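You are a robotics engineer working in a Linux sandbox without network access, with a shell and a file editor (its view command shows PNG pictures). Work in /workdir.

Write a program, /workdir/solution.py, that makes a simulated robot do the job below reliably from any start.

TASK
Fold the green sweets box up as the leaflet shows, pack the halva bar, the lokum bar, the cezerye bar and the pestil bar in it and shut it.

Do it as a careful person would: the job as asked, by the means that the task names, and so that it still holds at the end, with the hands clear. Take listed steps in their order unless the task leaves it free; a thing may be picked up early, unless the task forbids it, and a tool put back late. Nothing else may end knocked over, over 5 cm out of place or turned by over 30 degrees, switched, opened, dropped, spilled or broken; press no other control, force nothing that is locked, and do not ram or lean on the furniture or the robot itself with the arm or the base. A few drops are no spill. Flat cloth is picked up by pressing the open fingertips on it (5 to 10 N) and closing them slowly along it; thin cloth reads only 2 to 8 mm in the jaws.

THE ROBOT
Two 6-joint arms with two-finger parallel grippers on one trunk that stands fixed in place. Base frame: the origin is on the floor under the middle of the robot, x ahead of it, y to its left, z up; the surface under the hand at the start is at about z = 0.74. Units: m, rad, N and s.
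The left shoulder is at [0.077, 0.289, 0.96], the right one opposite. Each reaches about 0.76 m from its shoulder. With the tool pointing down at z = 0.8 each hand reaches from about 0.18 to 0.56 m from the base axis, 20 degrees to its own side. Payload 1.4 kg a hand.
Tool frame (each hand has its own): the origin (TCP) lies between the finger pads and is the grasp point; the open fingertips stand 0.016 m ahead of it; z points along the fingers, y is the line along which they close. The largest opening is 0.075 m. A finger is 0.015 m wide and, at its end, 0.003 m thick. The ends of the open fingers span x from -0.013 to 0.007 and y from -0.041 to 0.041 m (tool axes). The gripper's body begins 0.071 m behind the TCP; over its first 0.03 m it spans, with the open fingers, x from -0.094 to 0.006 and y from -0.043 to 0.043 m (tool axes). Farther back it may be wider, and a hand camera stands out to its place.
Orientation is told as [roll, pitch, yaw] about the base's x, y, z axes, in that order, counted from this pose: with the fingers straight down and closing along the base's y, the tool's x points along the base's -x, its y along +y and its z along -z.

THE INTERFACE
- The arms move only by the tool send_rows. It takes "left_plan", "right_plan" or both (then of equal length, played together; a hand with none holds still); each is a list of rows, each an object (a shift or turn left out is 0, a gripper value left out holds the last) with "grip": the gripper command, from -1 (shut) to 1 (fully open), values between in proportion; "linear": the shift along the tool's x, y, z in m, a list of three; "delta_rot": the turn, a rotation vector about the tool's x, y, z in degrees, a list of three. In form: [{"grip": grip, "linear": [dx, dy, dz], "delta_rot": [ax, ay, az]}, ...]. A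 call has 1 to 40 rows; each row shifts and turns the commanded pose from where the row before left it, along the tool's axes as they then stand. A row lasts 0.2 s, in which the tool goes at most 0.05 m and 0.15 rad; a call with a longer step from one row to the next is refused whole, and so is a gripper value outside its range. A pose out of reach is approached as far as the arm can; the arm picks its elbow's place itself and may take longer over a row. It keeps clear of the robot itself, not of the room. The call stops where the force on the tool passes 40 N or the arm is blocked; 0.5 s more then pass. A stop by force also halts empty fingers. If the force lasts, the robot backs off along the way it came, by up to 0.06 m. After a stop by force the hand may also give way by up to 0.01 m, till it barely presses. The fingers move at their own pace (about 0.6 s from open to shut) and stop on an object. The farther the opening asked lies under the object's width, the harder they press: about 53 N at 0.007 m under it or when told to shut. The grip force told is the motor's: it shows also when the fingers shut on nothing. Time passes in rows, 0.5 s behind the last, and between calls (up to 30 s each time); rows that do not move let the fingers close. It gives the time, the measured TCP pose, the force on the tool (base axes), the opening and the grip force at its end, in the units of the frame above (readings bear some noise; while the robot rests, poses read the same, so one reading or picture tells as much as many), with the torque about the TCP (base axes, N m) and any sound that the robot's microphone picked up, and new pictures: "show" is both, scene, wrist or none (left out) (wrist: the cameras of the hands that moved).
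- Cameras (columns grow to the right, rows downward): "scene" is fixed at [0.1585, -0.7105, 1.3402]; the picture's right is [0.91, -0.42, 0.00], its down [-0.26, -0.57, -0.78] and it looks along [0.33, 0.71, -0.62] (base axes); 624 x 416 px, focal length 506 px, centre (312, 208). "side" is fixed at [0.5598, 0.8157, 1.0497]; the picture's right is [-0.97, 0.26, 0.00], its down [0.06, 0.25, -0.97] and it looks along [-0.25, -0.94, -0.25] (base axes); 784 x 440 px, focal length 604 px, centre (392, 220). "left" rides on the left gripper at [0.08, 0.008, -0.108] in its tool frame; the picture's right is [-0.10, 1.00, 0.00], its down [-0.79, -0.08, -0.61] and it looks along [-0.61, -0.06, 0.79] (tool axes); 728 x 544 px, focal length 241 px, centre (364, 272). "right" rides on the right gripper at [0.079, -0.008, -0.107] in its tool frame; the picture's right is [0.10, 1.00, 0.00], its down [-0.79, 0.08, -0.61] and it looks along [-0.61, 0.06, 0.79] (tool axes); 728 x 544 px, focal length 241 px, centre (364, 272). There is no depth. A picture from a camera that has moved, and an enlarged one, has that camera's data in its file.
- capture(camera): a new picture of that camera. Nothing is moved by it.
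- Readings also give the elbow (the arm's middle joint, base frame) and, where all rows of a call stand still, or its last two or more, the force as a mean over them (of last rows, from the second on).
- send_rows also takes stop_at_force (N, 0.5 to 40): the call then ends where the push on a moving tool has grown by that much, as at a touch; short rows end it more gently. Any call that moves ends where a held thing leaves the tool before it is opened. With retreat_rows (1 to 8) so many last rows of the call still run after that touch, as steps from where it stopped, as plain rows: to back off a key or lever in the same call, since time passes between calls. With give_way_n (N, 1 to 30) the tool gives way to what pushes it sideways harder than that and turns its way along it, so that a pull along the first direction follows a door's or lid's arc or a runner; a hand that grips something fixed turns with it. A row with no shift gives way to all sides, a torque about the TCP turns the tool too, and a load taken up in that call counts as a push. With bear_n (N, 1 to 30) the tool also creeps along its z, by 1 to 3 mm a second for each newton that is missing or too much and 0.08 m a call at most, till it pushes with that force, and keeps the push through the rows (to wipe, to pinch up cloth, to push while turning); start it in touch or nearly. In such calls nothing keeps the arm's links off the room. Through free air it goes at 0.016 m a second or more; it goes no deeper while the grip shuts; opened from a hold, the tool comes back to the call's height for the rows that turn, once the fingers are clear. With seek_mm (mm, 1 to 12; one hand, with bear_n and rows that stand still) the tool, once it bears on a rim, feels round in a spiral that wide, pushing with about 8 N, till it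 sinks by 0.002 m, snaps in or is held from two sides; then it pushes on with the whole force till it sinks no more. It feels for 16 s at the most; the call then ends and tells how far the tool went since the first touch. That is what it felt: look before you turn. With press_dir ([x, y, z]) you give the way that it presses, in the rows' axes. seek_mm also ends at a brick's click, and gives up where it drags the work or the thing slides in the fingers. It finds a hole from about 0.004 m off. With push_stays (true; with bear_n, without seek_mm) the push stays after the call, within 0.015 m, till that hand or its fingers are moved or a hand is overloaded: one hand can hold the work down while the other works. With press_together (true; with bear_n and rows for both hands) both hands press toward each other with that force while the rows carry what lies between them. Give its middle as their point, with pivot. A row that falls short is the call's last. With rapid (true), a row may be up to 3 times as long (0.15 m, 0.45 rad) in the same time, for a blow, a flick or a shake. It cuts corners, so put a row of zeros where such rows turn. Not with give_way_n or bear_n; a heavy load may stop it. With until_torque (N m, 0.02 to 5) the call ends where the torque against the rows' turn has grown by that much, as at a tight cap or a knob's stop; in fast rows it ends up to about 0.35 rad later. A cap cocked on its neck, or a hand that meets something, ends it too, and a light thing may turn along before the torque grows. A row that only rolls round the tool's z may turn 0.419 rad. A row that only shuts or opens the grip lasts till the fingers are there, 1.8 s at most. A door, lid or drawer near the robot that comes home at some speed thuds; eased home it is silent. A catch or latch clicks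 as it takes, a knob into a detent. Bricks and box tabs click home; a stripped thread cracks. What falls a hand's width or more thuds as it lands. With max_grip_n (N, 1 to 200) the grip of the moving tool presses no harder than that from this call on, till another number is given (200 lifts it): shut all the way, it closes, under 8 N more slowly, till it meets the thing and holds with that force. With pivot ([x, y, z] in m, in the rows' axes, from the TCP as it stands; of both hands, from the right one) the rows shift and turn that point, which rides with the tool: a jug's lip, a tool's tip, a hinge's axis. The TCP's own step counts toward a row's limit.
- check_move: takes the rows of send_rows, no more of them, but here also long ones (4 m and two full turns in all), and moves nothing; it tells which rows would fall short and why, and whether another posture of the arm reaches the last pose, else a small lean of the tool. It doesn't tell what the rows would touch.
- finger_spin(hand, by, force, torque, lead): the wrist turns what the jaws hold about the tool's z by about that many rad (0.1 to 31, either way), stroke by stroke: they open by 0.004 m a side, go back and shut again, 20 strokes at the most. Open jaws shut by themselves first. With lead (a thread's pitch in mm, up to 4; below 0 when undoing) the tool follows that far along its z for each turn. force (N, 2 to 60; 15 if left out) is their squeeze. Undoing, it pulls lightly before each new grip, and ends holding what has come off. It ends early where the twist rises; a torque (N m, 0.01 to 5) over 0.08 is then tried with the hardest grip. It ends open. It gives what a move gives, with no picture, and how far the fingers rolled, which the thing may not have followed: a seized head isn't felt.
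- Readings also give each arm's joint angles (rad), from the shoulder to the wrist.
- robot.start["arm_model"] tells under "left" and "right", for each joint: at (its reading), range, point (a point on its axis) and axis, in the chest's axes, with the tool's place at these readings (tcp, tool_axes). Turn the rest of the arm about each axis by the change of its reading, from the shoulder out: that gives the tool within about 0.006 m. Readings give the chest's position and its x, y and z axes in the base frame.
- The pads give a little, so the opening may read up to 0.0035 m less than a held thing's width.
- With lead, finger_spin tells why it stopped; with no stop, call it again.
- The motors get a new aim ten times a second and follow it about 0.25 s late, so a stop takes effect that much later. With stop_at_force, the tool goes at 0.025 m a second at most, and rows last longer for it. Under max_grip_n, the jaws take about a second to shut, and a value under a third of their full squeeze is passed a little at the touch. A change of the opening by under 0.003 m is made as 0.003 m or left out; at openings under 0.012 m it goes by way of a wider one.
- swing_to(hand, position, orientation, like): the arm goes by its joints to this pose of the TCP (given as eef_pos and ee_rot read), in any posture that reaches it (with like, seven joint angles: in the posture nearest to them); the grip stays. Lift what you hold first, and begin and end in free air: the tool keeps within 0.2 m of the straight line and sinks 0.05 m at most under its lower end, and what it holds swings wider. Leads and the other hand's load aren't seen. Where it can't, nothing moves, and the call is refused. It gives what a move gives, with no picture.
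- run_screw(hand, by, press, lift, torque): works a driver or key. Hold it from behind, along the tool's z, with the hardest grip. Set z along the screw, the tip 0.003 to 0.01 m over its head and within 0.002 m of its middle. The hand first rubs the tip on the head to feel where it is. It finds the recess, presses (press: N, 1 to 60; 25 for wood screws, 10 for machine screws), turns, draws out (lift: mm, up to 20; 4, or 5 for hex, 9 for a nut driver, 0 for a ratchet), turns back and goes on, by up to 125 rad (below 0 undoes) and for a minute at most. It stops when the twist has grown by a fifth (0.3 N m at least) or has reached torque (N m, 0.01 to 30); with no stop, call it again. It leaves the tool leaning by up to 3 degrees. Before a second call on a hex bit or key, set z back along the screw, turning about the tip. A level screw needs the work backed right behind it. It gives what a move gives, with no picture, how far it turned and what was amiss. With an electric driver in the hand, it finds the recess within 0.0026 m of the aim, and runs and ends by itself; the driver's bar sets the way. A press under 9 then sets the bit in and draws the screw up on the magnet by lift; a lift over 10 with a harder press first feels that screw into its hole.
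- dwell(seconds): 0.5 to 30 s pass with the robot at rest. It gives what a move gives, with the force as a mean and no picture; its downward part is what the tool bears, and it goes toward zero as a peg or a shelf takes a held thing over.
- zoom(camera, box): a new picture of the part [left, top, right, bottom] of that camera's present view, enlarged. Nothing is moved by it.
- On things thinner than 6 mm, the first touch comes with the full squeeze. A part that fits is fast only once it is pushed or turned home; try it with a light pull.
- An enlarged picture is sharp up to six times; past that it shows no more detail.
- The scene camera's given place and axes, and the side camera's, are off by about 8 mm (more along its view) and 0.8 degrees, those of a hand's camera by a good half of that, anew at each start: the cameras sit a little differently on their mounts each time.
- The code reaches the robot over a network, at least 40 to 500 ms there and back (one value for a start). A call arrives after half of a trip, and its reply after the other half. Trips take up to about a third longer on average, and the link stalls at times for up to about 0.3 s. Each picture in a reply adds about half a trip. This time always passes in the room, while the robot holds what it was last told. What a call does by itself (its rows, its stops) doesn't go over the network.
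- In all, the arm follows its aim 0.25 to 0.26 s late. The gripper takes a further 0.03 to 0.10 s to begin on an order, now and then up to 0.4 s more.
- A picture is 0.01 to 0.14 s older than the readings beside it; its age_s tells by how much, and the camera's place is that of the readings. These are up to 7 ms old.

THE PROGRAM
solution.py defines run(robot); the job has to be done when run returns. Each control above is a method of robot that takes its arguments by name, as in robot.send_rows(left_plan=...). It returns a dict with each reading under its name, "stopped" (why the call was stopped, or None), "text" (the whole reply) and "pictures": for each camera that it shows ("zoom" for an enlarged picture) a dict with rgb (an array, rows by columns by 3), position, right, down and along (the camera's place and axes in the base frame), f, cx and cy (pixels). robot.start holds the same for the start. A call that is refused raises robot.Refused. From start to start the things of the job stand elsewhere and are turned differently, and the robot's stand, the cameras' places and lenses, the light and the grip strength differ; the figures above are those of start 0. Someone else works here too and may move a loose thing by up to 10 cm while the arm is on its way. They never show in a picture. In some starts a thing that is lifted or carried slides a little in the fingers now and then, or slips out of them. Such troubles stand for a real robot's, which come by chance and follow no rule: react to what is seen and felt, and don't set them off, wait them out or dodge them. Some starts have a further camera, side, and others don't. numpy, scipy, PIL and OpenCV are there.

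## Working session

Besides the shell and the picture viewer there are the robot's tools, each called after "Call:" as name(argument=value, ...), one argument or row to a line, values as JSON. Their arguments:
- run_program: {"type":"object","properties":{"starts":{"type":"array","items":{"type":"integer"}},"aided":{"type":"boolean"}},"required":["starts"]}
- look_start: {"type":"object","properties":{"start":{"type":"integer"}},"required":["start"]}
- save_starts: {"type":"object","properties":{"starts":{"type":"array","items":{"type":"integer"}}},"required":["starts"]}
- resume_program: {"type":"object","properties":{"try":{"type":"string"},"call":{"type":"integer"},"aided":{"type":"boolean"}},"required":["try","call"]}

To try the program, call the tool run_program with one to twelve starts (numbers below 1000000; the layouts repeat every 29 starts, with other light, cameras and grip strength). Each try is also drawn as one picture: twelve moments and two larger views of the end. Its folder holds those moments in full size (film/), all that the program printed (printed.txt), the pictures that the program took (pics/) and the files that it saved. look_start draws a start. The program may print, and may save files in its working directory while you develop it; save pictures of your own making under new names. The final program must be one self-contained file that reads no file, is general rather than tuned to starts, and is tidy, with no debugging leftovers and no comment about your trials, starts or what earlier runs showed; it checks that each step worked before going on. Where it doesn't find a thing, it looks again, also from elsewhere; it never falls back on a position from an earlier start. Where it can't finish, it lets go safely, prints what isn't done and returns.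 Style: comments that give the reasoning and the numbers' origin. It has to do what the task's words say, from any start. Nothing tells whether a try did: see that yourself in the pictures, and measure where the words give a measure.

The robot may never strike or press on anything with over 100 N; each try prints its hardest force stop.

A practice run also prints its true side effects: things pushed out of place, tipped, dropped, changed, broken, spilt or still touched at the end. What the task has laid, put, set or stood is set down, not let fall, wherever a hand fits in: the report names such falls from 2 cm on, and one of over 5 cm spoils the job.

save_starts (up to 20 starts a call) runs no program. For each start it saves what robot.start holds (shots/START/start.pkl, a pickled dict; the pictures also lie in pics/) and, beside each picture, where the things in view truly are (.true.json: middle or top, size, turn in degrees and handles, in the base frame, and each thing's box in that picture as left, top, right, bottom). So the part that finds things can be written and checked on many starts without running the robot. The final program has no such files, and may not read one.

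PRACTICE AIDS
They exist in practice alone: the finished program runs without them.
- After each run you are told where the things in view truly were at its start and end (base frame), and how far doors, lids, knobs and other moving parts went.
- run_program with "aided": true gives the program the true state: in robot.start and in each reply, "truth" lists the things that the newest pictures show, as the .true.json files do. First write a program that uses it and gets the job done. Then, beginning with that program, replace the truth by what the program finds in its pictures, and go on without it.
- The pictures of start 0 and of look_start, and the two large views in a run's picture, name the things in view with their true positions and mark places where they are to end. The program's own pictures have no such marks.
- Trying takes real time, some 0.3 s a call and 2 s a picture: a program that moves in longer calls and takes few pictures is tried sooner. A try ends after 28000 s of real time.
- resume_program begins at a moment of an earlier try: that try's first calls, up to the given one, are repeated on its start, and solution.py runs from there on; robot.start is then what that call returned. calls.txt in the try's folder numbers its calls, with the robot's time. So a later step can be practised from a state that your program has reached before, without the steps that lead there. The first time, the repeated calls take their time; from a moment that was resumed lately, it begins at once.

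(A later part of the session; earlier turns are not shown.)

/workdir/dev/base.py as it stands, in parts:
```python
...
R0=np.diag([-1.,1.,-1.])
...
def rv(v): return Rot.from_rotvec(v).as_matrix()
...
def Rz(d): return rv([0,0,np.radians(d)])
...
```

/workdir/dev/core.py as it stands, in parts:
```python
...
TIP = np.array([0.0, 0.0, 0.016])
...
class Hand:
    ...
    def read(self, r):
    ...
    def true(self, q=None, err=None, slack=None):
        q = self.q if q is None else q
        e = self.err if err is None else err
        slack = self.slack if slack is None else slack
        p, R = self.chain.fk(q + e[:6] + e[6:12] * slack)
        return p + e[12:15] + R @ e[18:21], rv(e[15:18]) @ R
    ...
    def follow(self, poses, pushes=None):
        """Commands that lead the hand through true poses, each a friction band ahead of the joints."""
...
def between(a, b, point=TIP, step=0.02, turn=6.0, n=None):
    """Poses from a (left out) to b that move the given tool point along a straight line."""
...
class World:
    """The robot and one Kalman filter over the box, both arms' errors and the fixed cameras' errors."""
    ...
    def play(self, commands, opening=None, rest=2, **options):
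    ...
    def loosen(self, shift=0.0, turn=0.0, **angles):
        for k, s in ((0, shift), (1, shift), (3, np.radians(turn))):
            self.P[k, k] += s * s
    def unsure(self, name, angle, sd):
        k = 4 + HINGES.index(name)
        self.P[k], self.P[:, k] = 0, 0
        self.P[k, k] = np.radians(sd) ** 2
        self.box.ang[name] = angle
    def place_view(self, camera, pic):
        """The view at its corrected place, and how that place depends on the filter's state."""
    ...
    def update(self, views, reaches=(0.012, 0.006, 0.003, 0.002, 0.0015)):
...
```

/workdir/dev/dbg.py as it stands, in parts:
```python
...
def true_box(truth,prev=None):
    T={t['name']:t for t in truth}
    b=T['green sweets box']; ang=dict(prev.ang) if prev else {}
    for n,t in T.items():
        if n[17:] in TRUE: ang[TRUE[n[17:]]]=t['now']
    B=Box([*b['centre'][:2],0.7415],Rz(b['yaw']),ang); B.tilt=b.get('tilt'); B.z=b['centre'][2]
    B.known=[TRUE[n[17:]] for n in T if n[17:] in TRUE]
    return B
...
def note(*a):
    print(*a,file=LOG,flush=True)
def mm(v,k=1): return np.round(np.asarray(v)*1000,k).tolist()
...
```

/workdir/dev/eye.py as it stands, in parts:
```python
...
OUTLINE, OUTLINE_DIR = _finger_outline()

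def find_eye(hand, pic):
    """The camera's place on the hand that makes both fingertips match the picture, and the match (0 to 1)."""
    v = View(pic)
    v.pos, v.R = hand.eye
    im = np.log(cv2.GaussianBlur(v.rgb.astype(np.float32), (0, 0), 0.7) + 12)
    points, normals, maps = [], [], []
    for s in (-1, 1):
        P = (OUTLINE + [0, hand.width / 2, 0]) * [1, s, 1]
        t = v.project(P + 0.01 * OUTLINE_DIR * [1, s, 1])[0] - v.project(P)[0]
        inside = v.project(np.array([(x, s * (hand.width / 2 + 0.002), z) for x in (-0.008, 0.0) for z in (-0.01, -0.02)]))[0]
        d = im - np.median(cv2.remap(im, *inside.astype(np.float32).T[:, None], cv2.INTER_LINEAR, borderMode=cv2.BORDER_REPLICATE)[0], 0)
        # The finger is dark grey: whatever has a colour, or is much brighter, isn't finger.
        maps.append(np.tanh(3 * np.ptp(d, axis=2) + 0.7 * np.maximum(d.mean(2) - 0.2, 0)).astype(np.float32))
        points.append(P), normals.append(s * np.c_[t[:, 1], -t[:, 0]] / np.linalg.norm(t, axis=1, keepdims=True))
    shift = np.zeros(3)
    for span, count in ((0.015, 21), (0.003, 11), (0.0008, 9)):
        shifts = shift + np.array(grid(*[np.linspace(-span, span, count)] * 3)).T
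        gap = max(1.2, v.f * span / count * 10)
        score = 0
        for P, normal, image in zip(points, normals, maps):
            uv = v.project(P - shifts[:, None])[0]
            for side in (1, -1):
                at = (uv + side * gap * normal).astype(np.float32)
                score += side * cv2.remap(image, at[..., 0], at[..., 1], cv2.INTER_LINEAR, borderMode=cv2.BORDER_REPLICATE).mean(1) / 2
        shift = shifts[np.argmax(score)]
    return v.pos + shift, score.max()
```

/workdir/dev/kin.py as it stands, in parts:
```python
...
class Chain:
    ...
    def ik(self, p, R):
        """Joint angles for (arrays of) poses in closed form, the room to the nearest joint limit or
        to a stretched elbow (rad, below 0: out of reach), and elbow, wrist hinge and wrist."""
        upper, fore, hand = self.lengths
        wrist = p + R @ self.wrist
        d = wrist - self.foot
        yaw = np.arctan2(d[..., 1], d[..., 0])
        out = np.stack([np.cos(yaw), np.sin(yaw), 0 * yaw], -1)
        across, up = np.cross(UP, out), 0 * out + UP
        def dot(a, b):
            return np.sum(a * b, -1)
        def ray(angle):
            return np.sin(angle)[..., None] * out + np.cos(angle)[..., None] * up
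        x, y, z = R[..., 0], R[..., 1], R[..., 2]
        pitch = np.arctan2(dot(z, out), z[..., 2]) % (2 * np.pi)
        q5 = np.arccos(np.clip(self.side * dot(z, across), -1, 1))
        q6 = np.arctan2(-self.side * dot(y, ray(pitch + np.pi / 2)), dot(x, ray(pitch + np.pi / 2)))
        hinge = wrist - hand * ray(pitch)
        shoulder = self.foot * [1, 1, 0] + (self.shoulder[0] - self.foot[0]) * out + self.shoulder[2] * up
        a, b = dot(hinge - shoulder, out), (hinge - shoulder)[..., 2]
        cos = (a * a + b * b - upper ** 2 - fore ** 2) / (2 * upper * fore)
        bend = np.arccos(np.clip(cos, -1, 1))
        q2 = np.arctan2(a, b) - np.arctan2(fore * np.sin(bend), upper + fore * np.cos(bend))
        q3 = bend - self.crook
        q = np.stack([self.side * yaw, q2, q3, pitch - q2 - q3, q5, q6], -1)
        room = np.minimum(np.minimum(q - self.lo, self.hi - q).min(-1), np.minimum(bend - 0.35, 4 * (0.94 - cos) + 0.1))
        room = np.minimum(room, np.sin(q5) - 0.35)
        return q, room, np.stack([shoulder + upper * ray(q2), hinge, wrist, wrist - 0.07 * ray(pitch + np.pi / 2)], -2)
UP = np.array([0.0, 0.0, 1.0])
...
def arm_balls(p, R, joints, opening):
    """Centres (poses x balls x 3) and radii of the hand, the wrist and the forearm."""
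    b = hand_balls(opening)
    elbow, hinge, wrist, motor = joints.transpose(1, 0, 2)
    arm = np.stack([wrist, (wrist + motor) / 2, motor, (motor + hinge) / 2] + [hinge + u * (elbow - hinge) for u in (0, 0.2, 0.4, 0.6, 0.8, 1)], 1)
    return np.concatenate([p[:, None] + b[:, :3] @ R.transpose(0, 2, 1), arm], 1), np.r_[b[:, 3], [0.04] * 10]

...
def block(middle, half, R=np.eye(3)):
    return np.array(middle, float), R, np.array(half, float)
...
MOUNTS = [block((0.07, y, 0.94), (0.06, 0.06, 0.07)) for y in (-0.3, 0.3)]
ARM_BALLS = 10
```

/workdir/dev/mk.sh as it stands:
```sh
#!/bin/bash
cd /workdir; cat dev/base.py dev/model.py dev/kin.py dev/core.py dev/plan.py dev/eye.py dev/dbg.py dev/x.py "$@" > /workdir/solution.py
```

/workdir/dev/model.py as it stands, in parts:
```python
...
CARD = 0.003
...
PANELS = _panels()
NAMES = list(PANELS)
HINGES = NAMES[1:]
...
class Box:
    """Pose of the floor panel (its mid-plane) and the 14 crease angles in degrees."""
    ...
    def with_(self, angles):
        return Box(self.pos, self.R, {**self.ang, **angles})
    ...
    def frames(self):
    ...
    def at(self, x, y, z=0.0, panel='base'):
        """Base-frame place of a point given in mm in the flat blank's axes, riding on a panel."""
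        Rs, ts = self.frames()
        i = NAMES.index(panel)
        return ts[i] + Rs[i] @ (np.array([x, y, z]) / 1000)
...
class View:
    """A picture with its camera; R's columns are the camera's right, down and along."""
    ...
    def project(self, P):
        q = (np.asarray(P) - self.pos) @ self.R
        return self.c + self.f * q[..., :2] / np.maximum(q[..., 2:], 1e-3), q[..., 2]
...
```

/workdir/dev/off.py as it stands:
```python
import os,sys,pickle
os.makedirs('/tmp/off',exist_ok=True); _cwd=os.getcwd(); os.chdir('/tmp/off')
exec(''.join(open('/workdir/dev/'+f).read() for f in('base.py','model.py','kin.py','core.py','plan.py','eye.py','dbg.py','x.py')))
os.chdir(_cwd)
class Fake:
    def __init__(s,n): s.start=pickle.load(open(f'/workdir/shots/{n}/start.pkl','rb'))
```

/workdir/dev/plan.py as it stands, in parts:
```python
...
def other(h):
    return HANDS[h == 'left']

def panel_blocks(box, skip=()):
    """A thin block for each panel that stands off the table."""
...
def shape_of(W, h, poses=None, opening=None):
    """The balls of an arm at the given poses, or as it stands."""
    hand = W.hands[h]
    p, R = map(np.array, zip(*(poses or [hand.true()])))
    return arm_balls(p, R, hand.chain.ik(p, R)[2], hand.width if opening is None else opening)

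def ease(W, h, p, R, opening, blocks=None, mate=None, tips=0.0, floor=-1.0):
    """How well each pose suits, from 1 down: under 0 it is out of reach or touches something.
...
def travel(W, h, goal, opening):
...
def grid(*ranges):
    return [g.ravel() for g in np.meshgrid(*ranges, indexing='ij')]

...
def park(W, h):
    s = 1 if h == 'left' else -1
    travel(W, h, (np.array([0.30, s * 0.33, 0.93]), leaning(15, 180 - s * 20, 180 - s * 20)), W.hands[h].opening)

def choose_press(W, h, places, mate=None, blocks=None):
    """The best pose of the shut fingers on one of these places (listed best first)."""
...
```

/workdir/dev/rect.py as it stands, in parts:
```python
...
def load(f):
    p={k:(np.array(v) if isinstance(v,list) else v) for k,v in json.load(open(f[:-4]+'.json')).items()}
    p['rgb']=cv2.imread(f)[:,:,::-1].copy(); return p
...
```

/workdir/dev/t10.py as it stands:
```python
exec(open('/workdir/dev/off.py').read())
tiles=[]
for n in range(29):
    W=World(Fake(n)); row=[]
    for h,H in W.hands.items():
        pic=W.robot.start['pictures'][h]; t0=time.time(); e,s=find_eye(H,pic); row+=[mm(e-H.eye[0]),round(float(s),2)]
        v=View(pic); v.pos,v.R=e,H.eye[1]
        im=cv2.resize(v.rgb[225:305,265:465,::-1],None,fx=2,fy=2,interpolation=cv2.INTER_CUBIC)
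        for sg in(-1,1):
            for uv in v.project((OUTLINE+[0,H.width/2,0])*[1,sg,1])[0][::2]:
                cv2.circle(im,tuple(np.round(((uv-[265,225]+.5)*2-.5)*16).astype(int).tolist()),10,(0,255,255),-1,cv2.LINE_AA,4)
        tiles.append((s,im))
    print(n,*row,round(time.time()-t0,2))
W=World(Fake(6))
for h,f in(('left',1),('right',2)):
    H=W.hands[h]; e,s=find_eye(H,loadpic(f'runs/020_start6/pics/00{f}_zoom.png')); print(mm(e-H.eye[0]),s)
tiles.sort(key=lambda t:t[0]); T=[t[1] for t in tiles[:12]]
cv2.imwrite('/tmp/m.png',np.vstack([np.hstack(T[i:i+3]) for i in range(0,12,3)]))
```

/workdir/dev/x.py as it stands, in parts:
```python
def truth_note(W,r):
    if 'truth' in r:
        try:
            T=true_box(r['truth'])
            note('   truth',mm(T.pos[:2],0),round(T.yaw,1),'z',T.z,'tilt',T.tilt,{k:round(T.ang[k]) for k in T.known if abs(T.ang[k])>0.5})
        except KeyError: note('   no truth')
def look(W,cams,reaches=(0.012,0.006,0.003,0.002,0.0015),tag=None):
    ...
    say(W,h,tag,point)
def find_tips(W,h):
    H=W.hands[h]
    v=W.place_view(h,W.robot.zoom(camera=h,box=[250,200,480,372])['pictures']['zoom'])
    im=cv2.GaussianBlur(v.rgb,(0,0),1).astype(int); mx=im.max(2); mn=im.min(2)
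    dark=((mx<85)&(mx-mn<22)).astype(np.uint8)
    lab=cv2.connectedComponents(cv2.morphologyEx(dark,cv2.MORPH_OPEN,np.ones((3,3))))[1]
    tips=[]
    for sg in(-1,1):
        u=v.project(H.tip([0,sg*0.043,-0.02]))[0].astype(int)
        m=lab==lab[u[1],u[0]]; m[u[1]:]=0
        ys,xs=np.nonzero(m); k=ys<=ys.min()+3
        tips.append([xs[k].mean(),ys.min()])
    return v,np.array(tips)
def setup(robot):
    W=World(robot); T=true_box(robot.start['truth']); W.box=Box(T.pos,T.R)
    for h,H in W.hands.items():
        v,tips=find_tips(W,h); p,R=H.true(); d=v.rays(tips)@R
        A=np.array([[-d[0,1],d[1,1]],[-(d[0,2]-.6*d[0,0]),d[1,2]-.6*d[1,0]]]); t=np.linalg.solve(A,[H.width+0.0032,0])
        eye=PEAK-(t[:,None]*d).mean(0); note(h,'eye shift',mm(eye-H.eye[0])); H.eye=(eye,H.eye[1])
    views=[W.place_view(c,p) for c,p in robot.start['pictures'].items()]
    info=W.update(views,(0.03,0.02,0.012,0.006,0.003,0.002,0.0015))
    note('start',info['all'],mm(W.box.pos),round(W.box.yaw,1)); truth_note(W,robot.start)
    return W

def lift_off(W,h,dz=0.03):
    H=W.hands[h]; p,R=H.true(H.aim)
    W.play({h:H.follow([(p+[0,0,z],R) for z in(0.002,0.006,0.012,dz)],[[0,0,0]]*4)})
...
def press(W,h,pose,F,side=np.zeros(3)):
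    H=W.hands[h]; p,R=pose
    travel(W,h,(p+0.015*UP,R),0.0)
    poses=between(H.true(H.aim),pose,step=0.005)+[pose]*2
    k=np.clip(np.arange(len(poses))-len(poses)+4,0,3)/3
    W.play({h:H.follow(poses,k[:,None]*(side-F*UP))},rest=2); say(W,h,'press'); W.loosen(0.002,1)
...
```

View /tmp/m.png

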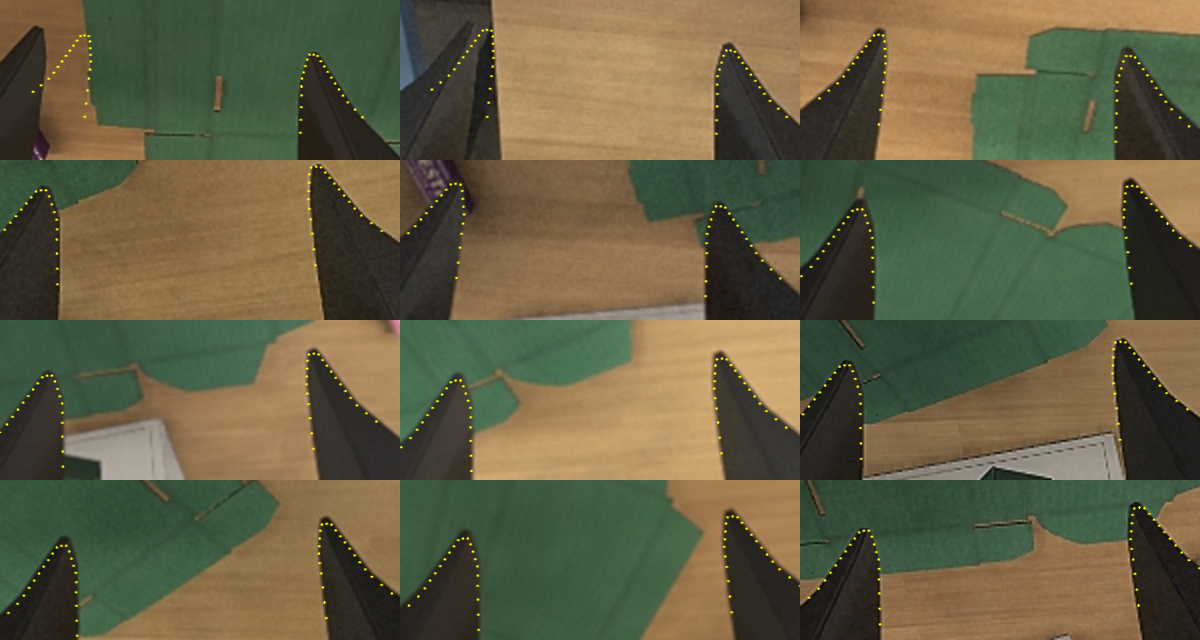

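```bash
cd /workdir; python3 - <<'E'
s=open('dev/eye.py').read()
a=s.index('def find_eye')
s=s[:a]+'''def pick(image, uv):
    uv = uv.astype(np.float32)
    return cv2.remap(image, uv[..., 0], uv[..., 1], cv2.INTER_LINEAR, borderMode=cv2.BORDER_REPLICATE)

def find_eye(hand, pic):
    """The camera's place on the hand that makes both fingertips match the picture, and the worse tip's match (0 to 1)."""
    v = View(pic)
    v.pos, v.R = hand.eye
    rgb = cv2.GaussianBlur(v.rgb.astype(np.float32), (0, 0), 0.7)
    fingers = []
    for s in (-1, 1):
        P = (OUTLINE + [0, hand.width / 2, 0]) * [1, s, 1]
        t = v.project(P + 0.01 * OUTLINE_DIR * [1, s, 1])[0] - v.project(P)[0]
        inside = np.array([(x, s * (hand.width / 2 + 0.002), z) for x in (-0.016, -0.008, 0.0) for z in (-0.02, -0.03)])
        d = np.log((rgb + 12) / (np.median(pick(rgb, v.project(inside[None])[0])[0], 0) + 12))
        # The finger is dark grey: whatever has a colour, or is much brighter, isn't finger.
        other_colour = np.tanh(3 * np.ptp(d, axis=2) + 0.7 * np.maximum(d.mean(2) - 0.2, 0))
        fingers.append((P, s * np.c_[t[:, 1], -t[:, 0]] / np.linalg.norm(t, axis=1, keepdims=True), other_colour))
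    shift = np.zeros(3)
    for span, count in ((0.015, 21), (0.003, 11), (0.003, 11), (0.0008, 9)):
        coarse = span > 0.01
        shifts = shift + np.array(grid(*[np.linspace(-span, span, count)] * 3)).T
        gap = v.f * (0.009 if coarse else 0.003)
        scores = []
        for P, normal, image in fingers:
            uv = v.project(P - shifts[:, None])[0]
            step = pick(image if coarse else rgb, uv + gap * normal) - pick(image if coarse else rgb, uv - gap * normal)
            scores.append((step if coarse else np.sqrt(np.linalg.norm(step, axis=-1))).mean(1))
        k = np.argmax(scores[0] + scores[1])
        shift, match = shifts[k], min(s[k] for s in scores) if coarse else match
    return v.pos + shift, match
'''
open('dev/eye.py','w').write(s)
E
python3 dev/t10.py | cut -c1-70 | paste - - 
```

```text
0 [1.9, 2.8, -8.8] 0.45 [9.0, -0.9, -7.4] 0.62 0.13	1 [0.9, 3.6, 0.8] 0.44 [-0.6, -1.3, 4.7] 0.53 0.12
2 [-0.6, 0.8, 1.7] 0.46 [-2.4, 1.9, 1.9] 0.54 0.11	3 [-5.8, 0.4, 3.4] 0.57 [2.3, 1.7, -2.7] 0.67 0.12
4 [-4.7, 3.0, 3.6] 0.39 [-1.3, 3.2, -0.6] 0.53 0.11	5 [0.9, -0.9, -2.9] 0.49 [-3.4, 0.2, 0.5] 0.61 0.11
6 [-0.4, -2.4, 2.2] 0.55 [1.5, -2.6, 0.7] 0.56 0.11	7 [3.2, 0.6, -3.2] 0.51 [-7.1, -4.1, 3.5] 0.55 0.11
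8 [-6.2, 2.1, 0.8] 0.44 [3.7, 3.2, -4.7] 0.55 0.11	9 [3.0, 1.9, 1.3] 0.51 [-2.4, 0.4, -2.6] 0.5 0.11
10 [5.1, 3.6, -2.9] 0.48 [-1.3, 2.2, 2.8] 0.56 0.11	11 [-4.9, 1.1, 1.5] 0.43 [3.9, -1.9, -2.9] 0.54 0.11
12 [-2.4, -0.7, 3.2] 0.47 [2.1, -4.1, -0.7] 0.45 0.11	13 [-0.4, -3.0, 4.3] 0.66 [-5.8, 0.9, -3.2] 0.44 0.11
14 [9.2, 0.9, -5.5] 0.6 [-2.8, -1.3, 3.5] 0.53 0.11	15 [0.0, 3.4, -2.6] 0.6 [4.3, 0.0, -4.9] 0.55 0.11
16 [-5.6, 1.7, 7.4] 0.47 [0.2, -0.4, 10.6] 0.46 0.11	17 [-0.6, 4.5, 1.2] 0.41 [4.6, -3.5, -11.5] 0.15 0.11
18 [-5.1, 4.3, 3.0] 0.55 [5.1, 1.9, -2.9] 0.51 0.11	19 [5.4, 0.4, -7.5] 0.59 [-2.0, 2.1, 1.0] 0.47 0.11
20 [-6.2, 0.9, 4.2] 0.56 [4.1, 2.8, -1.6] 0.66 0.11	21 [0.6, 0.0, -0.1] 0.62 [0.0, -0.4, -4.0] 0.53 0.11
22 [-6.2, -2.1, 6.0] 0.47 [2.5, -0.6, -5.1] 0.48 0.11	23 [-9.9, 4.9, 0.3] 0.45 [-3.7, 0.9, 2.2] 0.43 0.11
24 [-4.9, -2.2, 0.8] 0.51 [-2.1, -4.9, 1.0] 0.47 0.11	25 [-2.4, 4.9, 4.2] 0.46 [11.2, -0.5, -15.8] 0.26 0.11
26 [-0.2, 0.8, -2.6] 0.48 [3.2, 0.0, 3.3] 0.59 0.11	27 [0.0, 0.0, 2.4] 0.63 [4.7, -2.6, 2.2] 0.62 0.11
28 [5.6, 2.3, -1.6] 0.47 [3.5, -2.3, -6.1] 0.35 0.14	[-0.5, -2.2, 2.1] 0.61570066
[1.5, -2.6, 0.5] 0.577617	
```

View /tmp/m.png

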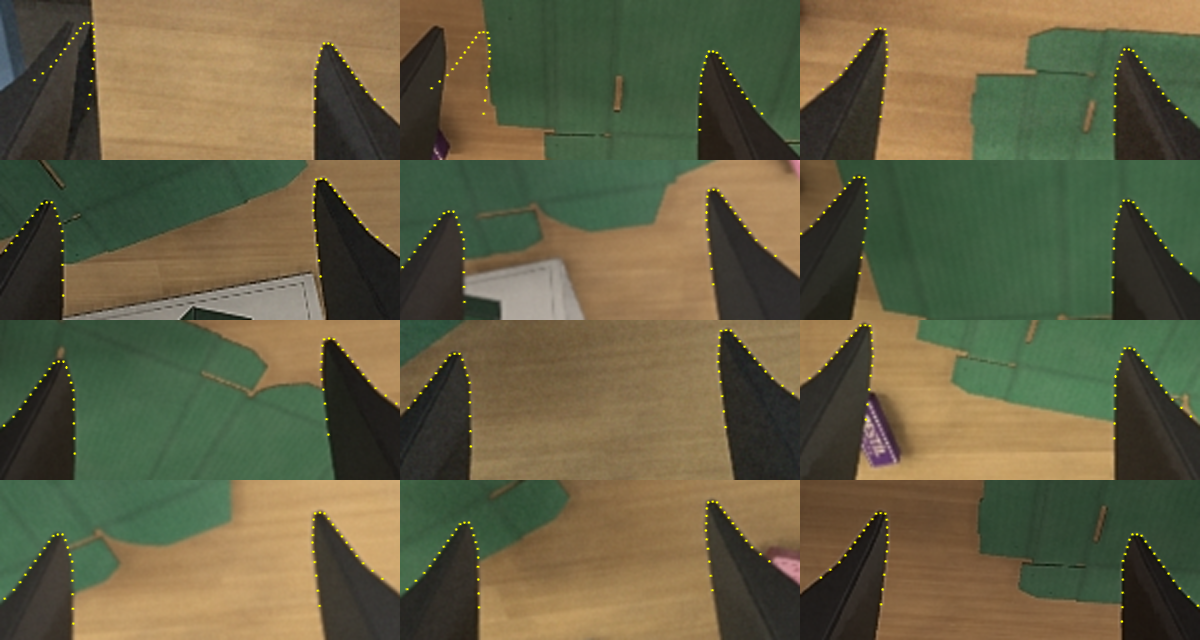

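```bash
cd /workdir; python3 - <<'E'
s=open('dev/eye.py').read()
s=s.replace("for span, count in ((0.015, 21), (0.003, 11), (0.003, 11), (0.0008, 9)):\n        coarse = span > 0.01\n        shifts = shift + np.array(grid(*[np.linspace(-span, span, count)] * 3)).T",
"for span, count in ((0.012, 19), (0.002, 9), (0.002, 9), (0.0005, 7)):\n        coarse = span > 0.01\n        shifts = shift + (np.array(grid(*[np.linspace(-span, span, count)] * 3)).T * [1, 1, 2]) @ v.R.T")
open('dev/eye.py','w').write(s)
s=open('dev/x.py').read()
a=s.index('def find_tips'); b=s.index('def lift_off')
s=s[:a]+'''def setup(robot):
    W=World(robot); T=true_box(robot.start['truth']); W.box=Box(T.pos,T.R,T.ang)
    for h,H in W.hands.items():
        eye,m=find_eye(H,robot.zoom(camera=h,box=[250,200,480,372])['pictures']['zoom'])
        note(h,'eye shift',mm(eye-H.eye[0]),m); H.eye=(eye,H.eye[1])
    views=[W.place_view(c,p) for c,p in robot.start['pictures'].items()]
    info=W.update(views,(0.03,0.02,0.012,0.006,0.003,0.002,0.0015))
    note('start',info['all'],mm(W.box.pos),round(W.box.yaw,1)); truth_note(W,robot.start)
    return W

'''+s[b:]
open('dev/x.py','w').write(s)
s=open('dev/kin.py').read()
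s=s.replace("wrist - 0.07 * ray(pitch + np.pi / 2)], -2)","wrist - 0.07 * ray(pitch + np.pi / 2), shoulder], -2)")
s=s.replace("elbow, hinge, wrist, motor = joints","elbow, hinge, wrist, motor, shoulder = joints")
s=s.replace("for u in (0, 0.2, 0.4, 0.6, 0.8, 1)], 1)","for u in (0, 0.2, 0.4, 0.6, 0.8, 1)]\n                   + [elbow + u * (shoulder - elbow) for u in (0.2, 0.4, 0.6)], 1)").replace("[0.04] * 10]","[0.04] * ARM_BALLS]").replace("ARM_BALLS = 10","ARM_BALLS = 13")
open('dev/kin.py','w').write(s)
E
python3 dev/t10.py | cut -c1-70 | sed -n '18p;26p;29,31p'
python3 - <<'E'
import pickle
s=pickle.load(open('/workdir/shots/20/start.pkl','rb')); print(s.keys())
import json; T=json.load(open('/workdir/shots/20/pics/000_scene.true.json')); 
for t in (T if isinstance(T,list) else T['things'])[:16]: print(t)
E
grep -n "" runs/020_start6/printed.txt | cut -c1-300 | head -20
```

```text
17 [-0.7, 4.6, 1.5] 0.33 [4.9, -3.6, -12.0] 0.15 0.11
25 [-2.4, 4.8, 4.4] 0.45 [11.4, -0.6, -16.1] 0.26 0.12
28 [5.6, 2.4, -1.4] 0.55 [3.6, -2.4, -6.3] 0.4 0.12
[-0.5, -2.2, 2.0] 0.66895276
[1.5, -2.7, 0.5] 0.5989799
dict_keys(['stopped', 'text', 't', 'left_eef_pos', 'left_ee_rot', 'left_ft_force', 'left_ft_torque', 'left_grip_width', 'left_grip_force', 'left_joint angles', 'left_elbow', 'right_eef_pos', 'right_ee_rot', 'right_ft_force', 'right_ft_torque', 'right_grip_width', 'right_grip_force', 'right_joint angles', 'right_elbow', 'chest position', 'chest axes', 'pictures', 'arm_model'])
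{'name': 'green sweets box', 'centre': [0.354, -0.071, 0.741], 'size': [0.193, 0.133, 0.003], 'yaw': 0.0, 'tilt': 0, 'foot_top_z': [0.74, 0.743], 'box': [211, 168, 317, 229]}
{'name': 'halva bar', 'centre': [0.273, 0.258, 0.749], 'size': [0.085, 0.032, 0.019], 'yaw': -1.0, 'tilt': 0, 'foot_top_z': [0.74, 0.759], 'box': [344, 283, 398, 317]}
{'name': 'green sweets box inside', 'top': [0.354, -0.069, 0.743], 'size': [0.166, 0.096], 'yaw': 0.0}
{'name': 'lokum bar', 'centre': [0.446, 0.293, 0.749], 'size': [0.085, 0.032, 0.019], 'yaw': 77.0, 'tilt': 0, 'foot_top_z': [0.74, 0.759], 'box': [266, 326, 293, 384]}
{'name': 'cezerye bar', 'centre': [0.25, -0.302, 0.749], 'size': [0.085, 0.032, 0.019], 'yaw': -4.0, 'tilt': 0, 'foot_top_z': [0.74, 0.759], 'box': [256, 120, 292, 138]}
{'name': 'pestil bar', 'centre': [0.401, -0.289, 0.749], 'size': [0.085, 0.032, 0.019], 'yaw': -174.0, 'tilt': 0, 'foot_top_z': [0.74, 0.759], 'box': [197, 134, 235, 155]}
{'name': 'green sweets box inner wall', 'centre': [0.354, -0.212, 0.741], 'handles': [[0.354, -0.226, 0.741]], 'moves': 'turns', 'axis': [-1.0, 0.0, 0.0], 'pivot': [0.354, -0.189, 0.741], 'now': 0.0, 'shut_open': [90.0, 0.0], 'box': [203, 147, 285, 174]}
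{'name': 'green sweets box wall top', 'centre': [0.354, -0.186, 0.741], 'moves': 'turns', 'axis': [-1.0, 0.0, 0.0], 'pivot': [0.354, -0.183, 0.741], 'now': -0.0, 'shut_open': [90.0, 0.0], 'box': [206, 156, 286, 176]}
{'name': 'green sweets box front wall', 'centre': [0.354, -0.16, 0.741], 'moves': 'turns', 'axis': [-1.0, 0.0, 0.0], 'pivot': [0.354, -0.138, 0.741], 'now': -0.0, 'shut_open': [90.0, 0.0], 'box': [205, 157, 294, 189]}
{'name': 'green sweets box left front ear', 'centre': [0.235, -0.163, 0.741], 'handles': [[0.244, -0.185, 0.741]], 'moves': 'turns', 'axis': [-1.0, 0.0, 0.0], 'pivot': [0.234, -0.134, 0.741], 'now': -0.0, 'shut_open': [90.0, 0.0], 'box': [287, 152, 312, 169]}
{'name': 'green sweets box left lid wing', 'centre': [0.245, 0.105, 0.741], 'handles': [[0.233, 0.115, 0.741]], 'moves': 'turns', 'axis': [0.0, 1.0, 0.0], 'pivot': [0.262, 0.102, 0.741], 'now': 0.0, 'shut_open': [90.0, 0.0], 'box': [325, 220, 364, 259]}
{'name': 'green sweets box left back ear', 'centre': [0.235, 0.018, 0.741], 'handles': [[0.244, 0.037, 0.741]], 'moves': 'turns', 'axis': [1.0, 0.0, 0.0], 'pivot': [0.234, -0.008, 0.741], 'now': 0.0, 'shut_open': [90.0, 0.0], 'box': [318, 198, 342, 220]}
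{'name': 'green sweets box lid', 'centre': [0.354, 0.102, 0.741], 'moves': 'turns', 'axis': [1.0, 0.0, 0.0], 'pivot': [0.354, 0.041, 0.741], 'now': -0.0, 'shut_open': [90.0, 0.0], 'box': [234, 219, 352, 293]}
{'name': 'green sweets box back wall', 'centre': [0.354, 0.018, 0.741], 'moves': 'turns', 'axis': [1.0, 0.0, 0.0], 'pivot': [0.354, -0.004, 0.741], 'now': -0.0, 'shut_open': [90.0, 0.0], 'box': [226, 204, 326, 245]}
{'name': 'green sweets box right front ear', 'centre': [0.473, -0.163, 0.741], 'handles': [[0.469, -0.185, 0.741]], 'moves': 'turns', 'axis': [-1.0, 0.0, 0.0], 'pivot': [0.474, -0.134, 0.741], 'now': -0.0, 'shut_open': [90.0, 0.0], 'box': [187, 174, 209, 194]}
{'name': 'green sweets box left side', 'centre': [0.235, -0.071, 0.741], 'moves': 'turns', 'axis': [0.0, 1.0, 0.0], 'pivot': [0.258, -0.071, 0.741], 'now': 0.0, 'shut_open': [90.0, 0.0], 'box': [295, 165, 337, 204]}
```

```bash
cd /workdir; python3 - <<'E'
s=open('dev/eye.py').read()
s=s.replace("inside = np.array([(x, s * (hand.width / 2 + 0.002), z) for x in (-0.016, -0.008, 0.0) for z in (-0.02, -0.03)])\n        d = np.log((rgb + 12) / (np.median(pick(rgb, v.project(inside[None])[0])[0], 0) + 12))",
"inside = np.array([(-0.012, s * (hand.width / 2 + y), -0.025) for y in np.linspace(-0.004, 0.016, 15)])\n        colours = pick(rgb, v.project(inside[None])[0])[0]\n        d = np.log((rgb + 12) / (np.median(colours[np.argsort(np.ptp(colours, axis=1))[:7]], 0) + 12))")
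open('dev/eye.py','w').write(s)
E
python3 dev/t10.py | awk '$5<0.35 || $9<0.35 || $1==25' | cut -c1-70
cat > dev/fold.py <<'E'

# ---------------------------------------------------------------- a fingertip on a panel
def _finger_edges():
    """Points along the four long edges of a finger: x, y from the pad, z."""
    up = np.arange(0, 0.046, 0.001)
    thick = 0.0025 + 0.17 * up + 0.25 * np.maximum(up - 0.026, 0)
    front, rear = 0 * up + 0.006, -0.0053 - 0.85 * up
    return np.concatenate([np.c_[x, y, TIP[2] - up] for x, y in ((front, 0 * up), (front, thick), (rear, 0 * up), (rear, 0.0013 + thick / 2))])
FINGER_EDGES = _finger_edges()
YIELD = 1.4   # N m per metre of crease

def crease_length(name):
    p = PANELS[name]
    on = np.abs(np.cross(np.c_[p['outline'], 0 * p['outline'][:, 0]] - p['pivot'], p['axis'])[:, 2]) < 0.001
    return np.ptp(p['outline'][on] @ p['axis'][:2])

def within(name, uv):
    """Whether points in the flat blank's axes lie on a panel (its convex hull)."""
    ring = cv2.convexHull(PANELS[name]['outline'].astype(np.float32))[:, 0].astype(float)
    t = np.roll(ring, -1, 0) - ring
    return np.all(uv @ np.c_[t[:, 1], -t[:, 0]].T <= np.sum(ring * np.c_[t[:, 1], -t[:, 0]], 1) + 1e-7, -1)

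def touch(box, name, spot, R, opening, face=-1, finger=None):
    """TCP places, one for each R, at which a fingertip lies on a face of a panel (-1: the box's outside) at `spot` (mm).
    Where the finger's shank meets the panel's edge first, or its tip the table, it stays that much short.
    `finger` is the side (+-1 along the tool's y) of the one that touches, if the jaws are open."""
    Rs, ts = box.frames()
    Rp, t = Rs[NAMES.index(name)], ts[NAMES.index(name)]
    if finger is None:
        points = np.r_[FINGER_EDGES, FINGER_EDGES * [1, -1, 1]]
        rays, tip = points @ R.transpose(0, 2, 1), R @ TIP
    else:
        side = np.stack([1 + 0 * finger, finger, 1 + 0 * finger], -1)[:, None]
        rays = ((FINGER_EDGES + [0, opening / 2, 0]) * side) @ R.transpose(0, 2, 1)
        tip = R @ TIP + R[..., 1] * finger[:, None] * opening / 2
    p = box.at(*spot, 0, name) - tip
    local = (p[:, None] + rays - t) @ Rp
    depth = np.where(within(name, local[..., :2]), CARD / 2 - face * local[..., 2], -1).max(1)
    p += np.maximum(depth, 0)[:, None] * face * Rp[:, 2]
    under = np.maximum(box.pos[2] - CARD / 2 - (p[:, 2] + rays[..., 2].min(1)), 0)
    return p - R[..., 2] * (under / np.maximum(-R[:, 2, 2], 0.3))[:, None]

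def bend_force(box, crease, name, spot, face=-1):
    """The push across a panel at `spot` that makes a crease give."""
    Rs, ts = box.frames()
    i, normal = NAMES.index(crease), -face * Rs[NAMES.index(name)][:, 2]
    arm = np.cross(box.at(*spot, 0, name) - ts[i] - Rs[i] @ PANELS[crease]['pivot'], normal) @ Rs[i] @ PANELS[crease]['axis']
    return normal * YIELD * crease_length(crease) / max(abs(arm), 0.02)

def best_of(W, h, R, places, boxes, opening, cost, mate=None, tips=0.02, skip=()):
    """The index and ease of the best orientation for a stroke; places(box, k) gives the TCP for the orientations k."""
    score = np.ones(len(R))
    for box in boxes:
        k = np.flatnonzero(score > -0.5)
        if len(k):
            score[k] = np.minimum(score[k], ease(W, h, places(box, k), R[k], opening, panel_blocks(box, skip), mate, tips, floor=-0.5))
    k = int(np.argmax(score - cost))
    return k, score[k]
NOBODY = np.zeros((0, 1, 3)), np.zeros(1)

def ramps(box, out, ramp, side, yaw=(0,)):
    """Orientations whose lower finger's pad is a ramp facing an edge with the outward bearing `out` (box axes)."""
    ramp, side, yaw, flip = grid(ramp, side, yaw, (90, -90))
    def turn(angle, axis):
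        return rv(np.radians(angle)[:, None] * np.eye(3)[axis])
    R = box.R @ turn(out + yaw, 2) @ turn(ramp, 1) @ turn(side, 0) @ turn(flip, 2) @ R0
    return R, np.sign(R[..., 1] @ box.R @ Rz(out)[:, 0]), ramp, side, yaw
E
sed -i "s/'eye.py','dbg.py'/'eye.py','fold.py','dbg.py'/" dev/off.py; sed -i 's#dev/eye.py dev/dbg.py#dev/eye.py dev/fold.py dev/dbg.py#' dev/mk.sh
cat > dev/t11.py <<'E'
exec(open('/workdir/dev/off.py').read())
W=World(Fake(0)); print({n:round(crease_length(n),3) for n in HINGES})
E={'fear+':('fear+',(116,-110),-90,'right',(0,50,100)),'fear-':('fear-',(-116,-110),-90,'right',(0,50,100)),'front':('inner',(0,-148),-90,'right',(0,45,90)),'flap':('flap',(0,261),90,'left',(0,50,115)),
 'wing+':('wing+',(120,207),90,'left',(10,50,110)),'wing-':('wing-',(-120,207),90,'left',(10,50,110))}
for x in (0.30,0.34,0.38,0.42,0.46,0.5):
  for yaw in (-30,0,30):
    row=[]
    for y in (-0.16,-0.08,0.0,0.08):
        W.box=Box((x,y,0.7415),Rz(yaw)); r=''
        for c,(n,spot,out,h,angs) in E.items():
            R,f,ramp,side,_=ramps(W.box,out,(38,),np.arange(-40,41,10))
            k,s=best_of(W,h,R,lambda b,k:touch(b,n,spot,R[k],0.025,finger=f[k]),[W.box.with_({c:a}) for a in angs],0.025,0.002*abs(side),NOBODY,skip=(n,))
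            r+='#' if s>0.8 else '+' if s>0.3 else '.'
        row.append(r)
    print(x,yaw,*row)
E
time python3 dev/t11.py
```

```text
17 [-0.7, 4.6, 1.5] 0.46 [4.9, -3.6, -12.0] 0.2 0.1
25 [-2.4, 4.8, 4.4] 0.6 [-3.1, 7.3, 7.6] 0.56 0.11
[-0.5, -2.2, 2.0] 0.69094455
[1.5, -2.7, 0.5] 0.40738535
{'front': np.float64(0.193), 'top': np.float64(0.187), 'inner': np.float64(0.187), 'back': np.float64(0.193), 'lid': np.float64(0.185), 'flap': np.float64(0.175), 'side+': np.float64(0.126), 'fear+': np.float64(0.039), 'bear+': np.float64(0.039), 'wing+': np.float64(0.109), 'side-': np.float64(0.126), 'fear-': np.float64(0.039), 'bear-': np.float64(0.039), 'wing-': np.float64(0.109)}
0.3 -30 #..### #..### #..### #..###
0.3 0 #.###. #.###. #.###. #.###.
0.3 30 ###.+. ###.+. ###.+. ###.+.
0.34 -30 #.+### #.+### #.+### #.+###
0.34 0 #+###. #+###. #+###. #+###.
0.34 30 ###.#. ###.#. ###.#. ###.#.
0.38 -30 #.#### #.#### #.#### #+####
0.38 0 #####+ #####+ #####+ #####+
0.38 30 ###.#. ###.#. ###.#. ###.#.
0.42 -30 #+##.# #+##+# #+#### ####+#
0.42 0 ###### ###### ###### ######
0.42 30 #####. ###+#. ###+#. ###+#.
0.46 -30 ####.# ####.# ####.# ####.#
0.46 0 ###### ###### ###### ######
0.46 30 ###### #####. #####. +####.
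0.5 -30 ####.# ####.# ####.# ###..#
0.5 0 ###### ###### ###### ######
0.5 30 .##### .####+ .####. .####.
real	0m1.699s
user	0m1.866s
sys	0m0.036s
```

```bash
cd /workdir; cat > dev/e12.py <<'E'
def tr(W,*names):
    T=true_box(W.last['truth']); return {k:round(T.ang[k],1) for k in T.known if k in names or abs(T.ang[k])>0.5},mm(T.pos[:2],0),round(T.yaw),T.tilt
def sync(W):
    for cam in ('scene','left','right'):
        T=true_box(W.robot.capture(camera=cam)['truth'])
        for k in T.known: W.unsure(k,T.ang[k],0.5)
    note('sync',{k:round(v,1) for k,v in W.box.ang.items() if abs(v)>0.5})
def move(W,h,poses,pushes=None,opening=None,step=0.008,rest=3,**kw):
    H=W.hands[h]; a=H.true(H.aim); fa=H.push; P=[];F=[]
    for i,b in enumerate(poses):
        part=between(a,b,step=step); fb=np.zeros(3) if pushes is None else np.array(pushes[i],float)
        P+=part; F+=[fa+(fb-fa)*(j+1)/len(part) for j in range(len(part))]; a,fa=b,fb
    return W.play({h:H.follow(P,F)},None if opening is None else {h:opening},rest=rest,**kw)
NS=[0]
def shot(W,h,tag):
    r=W.robot.zoom(camera=h,box=[214,150,514,374]); cv2.imwrite(f's_{NS[0]:02d}_{tag}.png',r['pictures']['zoom']['rgb'][:,:,::-1]); NS[0]+=1; W.last=r
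def holder(W,g,places,mate,F=15,blocks=None):
    ph,s=choose_press(W,g,places,mate,blocks); note('hold',g,round(s,2))
    travel(W,g,(ph[0]+0.04*UP,ph[1]),0); W.loosen(0.003,1); look(W,[g]); press(W,g,ph,F)
def wedge(W,h,crease,name,spot,edge,out,top,hold_at,ramp=38,w=0.025,sides=np.arange(-40,41,10)):
    H=W.hands[h]; g=other(h); B=lambda: W.box
    R,f,_,side,_=ramps(B(),out,(ramp,),sides)
    k,s=best_of(W,h,R,lambda b,k:touch(b,name,spot,R[k],w,finger=f[k]),[B().with_({crease:a}) for a in (0,50,top)],w,0.002*abs(side),NOBODY,skip=(name,))
    R,f=R[k],f[k:k+1]; note('WEDGE',crease,'ease',round(s,2),'side',side[k],'finger',f)
    at=lambda a:(touch(B().with_({crease:a}),name,spot,R[None],w,finger=f)[0],R)
    o=B().R@Rz(out)[:,0]
    if hold_at is not None:
        holder(W,g,[B().at(*p,1.5) for p in hold_at],shape_of(W,h,[at(0),at(50),at(top),(at(0)[0]+0.03*UP,R)],w))
    travel(W,h,(at(0)[0]+0.012*o+0.025*UP,R),w); W.loosen(0.003,1); look(W,[h])
    c=np.array([0,f[0]*w/2,0.016])
    def log(tag):
        shot(W,h,crease+'_'+tag); note('T',tag,'in',round((B().at(*edge)-H.tip(c))@o*1000,1),'z',round(B().local(H.tip(c))[2],1),'F',round(H.force@o,1),H.force[2],tr(W))
    p0=at(0)[0]
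    move(W,h,[(p0+0.010*o,R)],[-3*UP]); log('down')
    for d,F in((1,3),(0,6),(-3,9)):
        move(W,h,[(p0+d*o/1000,R)],[-3*UP-F*o],step=0.003); log(f'F{F}')
    if true_box(W.last['truth']).ang[crease]<2:
        move(W,h,[(p0+B().with_({crease:a}).at(*edge,0,name)-B().at(*edge,0,name),R) for a in(8,16,24)],[-5*o+UP]*3,step=0.004); log('lift')
        move(W,h,[(p0+0.015*o+0.02*UP,R)]); log('off')
        move(W,h,[(p0+0.010*o,R),(p0,R)],[-2*UP,-2*UP-2*o],step=0.005); log('again')
    for angs in ((10,20,30),(45,60),(75,90),(top,)):
        move(W,h,[at(a) for a in angs],[bend_force(B().with_({crease:a}),crease,name,spot) for a in angs],step=0.006); log(f'a{angs[-1]}')
    move(W,h,[at(top-15),at(top-35),(at(top-35)[0]-0.04*R[:,2],R)]); log('free')
    sync(W)
def run(robot):
    W=setup(robot); B=lambda: W.box
    W.things['leaflet']=block((0.78,-0.15,0.87),(0.1,0.25,0.13))
    park(W,'right')
    wedge(W,'right','fear+','fear+',(116,-110),(116,-120.6),-90,105,[(0,0),(0,30)])
    wedge(W,'right','fear-','fear-',(-116,-110),(-116,-120.6),-90,105,None)
    wedge(W,'right','front','inner',(0,-148),(0,-159.9),-90,100,None)
E
dev/mk.sh dev/e12.py
```

```text
(no output)
```

Call:
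run_program(
  starts=[6],
  aided=true,
)

```text
start 6: the program ran to its end; ended at 132 s after 94 calls; force stops 0; side effects: gb box is still touched; picture: runs/021_start6/film.png
truly, at the start (base frame, m): green sweets box middle [0.464, -0.066, 0.741], turned -7.0 degrees; halva bar middle [0.325, 0.258, 0.749], turned 101.0 degrees; green sweets box inside top [0.465, -0.064, 0.743], turned -7.0 degrees; lokum bar middle [0.646, 0.208, 0.749], turned 42.0 degrees; cezerye bar middle [0.475, -0.354, 0.749], turned 151.0 degrees; pestil bar middle [0.342, -0.355, 0.749], turned -141.0 degrees; green sweets box left back ear middle [0.357, 0.036, 0.741], turned to 0.0 degrees (shut 90.0, open 0.0); green sweets box left front ear middle [0.336, -0.143, 0.741], turned to -0.0 degrees (shut 90.0, open 0.0); green sweets box left lid wing middle [0.377, 0.122, 0.741], turned to 0.0 degrees (shut 90.0, open 0.0); green sweets box inner wall middle [0.448, -0.205, 0.741], turned to 0.0 degrees (shut 90.0, open 0.0); green sweets box left side middle [0.346, -0.052, 0.741], turned to 0.0 degrees (shut 90.0, open 0.0); green sweets box wall top middle [0.451, -0.18, 0.741], turned to -0.0 degrees (shut 90.0, open 0.0); green sweets box front wall middle [0.454, -0.155, 0.741], turned to -0.0 degrees (shut 90.0, open 0.0); green sweets box back wall middle [0.475, 0.023, 0.741], turned to -0.0 degrees (shut 90.0, open 0.0); green sweets box lid middle [0.485, 0.106, 0.741], turned to -0.0 degrees (shut 90.0, open 0.0); green sweets box lid flap middle [0.494, 0.185, 0.741], turned to 0.0 degrees (shut 90.0, open 0.0)
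truly, at the end (base frame, m): green sweets box middle [0.466, -0.059, 0.741], turned -6.0 degrees; halva bar middle [0.325, 0.258, 0.749], turned 101.0 degrees; green sweets box inside top [0.466, -0.057, 0.743], turned -6.0 degrees; lokum bar middle [0.646, 0.208, 0.749], turned 42.0 degrees; cezerye bar middle [0.475, -0.354, 0.749], turned 151.0 degrees; pestil bar middle [0.342, -0.355, 0.749], turned -141.0 degrees; green sweets box front wall middle [0.456, -0.148, 0.742], turned to 0.0 degrees (shut 90.0, open 0.0); green sweets box back wall middle [0.476, 0.03, 0.741], turned to 0.0 degrees (shut 90.0, open 0.0); green sweets box wall top middle [0.453, -0.174, 0.742], turned to -0.0 degrees (shut 90.0, open 0.0); green sweets box left side middle [0.348, -0.046, 0.742], turned to 0.0 degrees (shut 90.0, open 0.0); green sweets box inner wall middle [0.45, -0.199, 0.742], turned to 0.0 degrees (shut 90.0, open 0.0); green sweets box right side middle [0.584, -0.072, 0.742], turned to 0.0 degrees (shut 90.0, open 0.0); green sweets box left back ear middle [0.358, 0.042, 0.742], turned to 0.0 degrees (shut 90.0, open 0.0); green sweets box left front ear middle [0.338, -0.137, 0.742], turned to 0.0 degrees (shut 90.0, open 0.0); green sweets box right back ear middle [0.594, 0.016, 0.742], turned to 0.0 degrees (shut 90.0, open 0.0); green sweets box right front ear middle [0.574, -0.163, 0.742], turned to 0.4 degrees (shut 90.0, open 0.0)
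truly, parts that move: green sweets box left back ear turns from 90 (shut) to 0 (open) degrees: 0 at the start, 0 to 0 on the way, 0 at the end; green sweets box left front ear turns from 90 (shut) to 0 (open) degrees: -0 at the start, -0 to 0.1 on the way, 0 at the end; green sweets box left lid wing turns from 90 (shut) to 0 (open) degrees: 0 at the start, 0 to 0 on the way, 0 at the end; green sweets box inner wall turns from 90 (shut) to 0 (open) degrees: 0 at the start, 0 to 0 on the way, 0 at the end; green sweets box left side turns from 90 (shut) to 0 (open) degrees: 0 at the start, 0 to 0 on the way, 0 at the end; green sweets box wall top turns from 90 (shut) to 0 (open) degrees: -0 at the start, -0 to -0 on the way, -0 at the end; green sweets box front wall turns from 90 (shut) to 0 (open) degrees: -0 at the start, -0 to -0 on the way, 0 at the end; green sweets box back wall turns from 90 (shut) to 0 (open) degrees: -0 at the start, -0 to -0 on the way, 0 at the end
```

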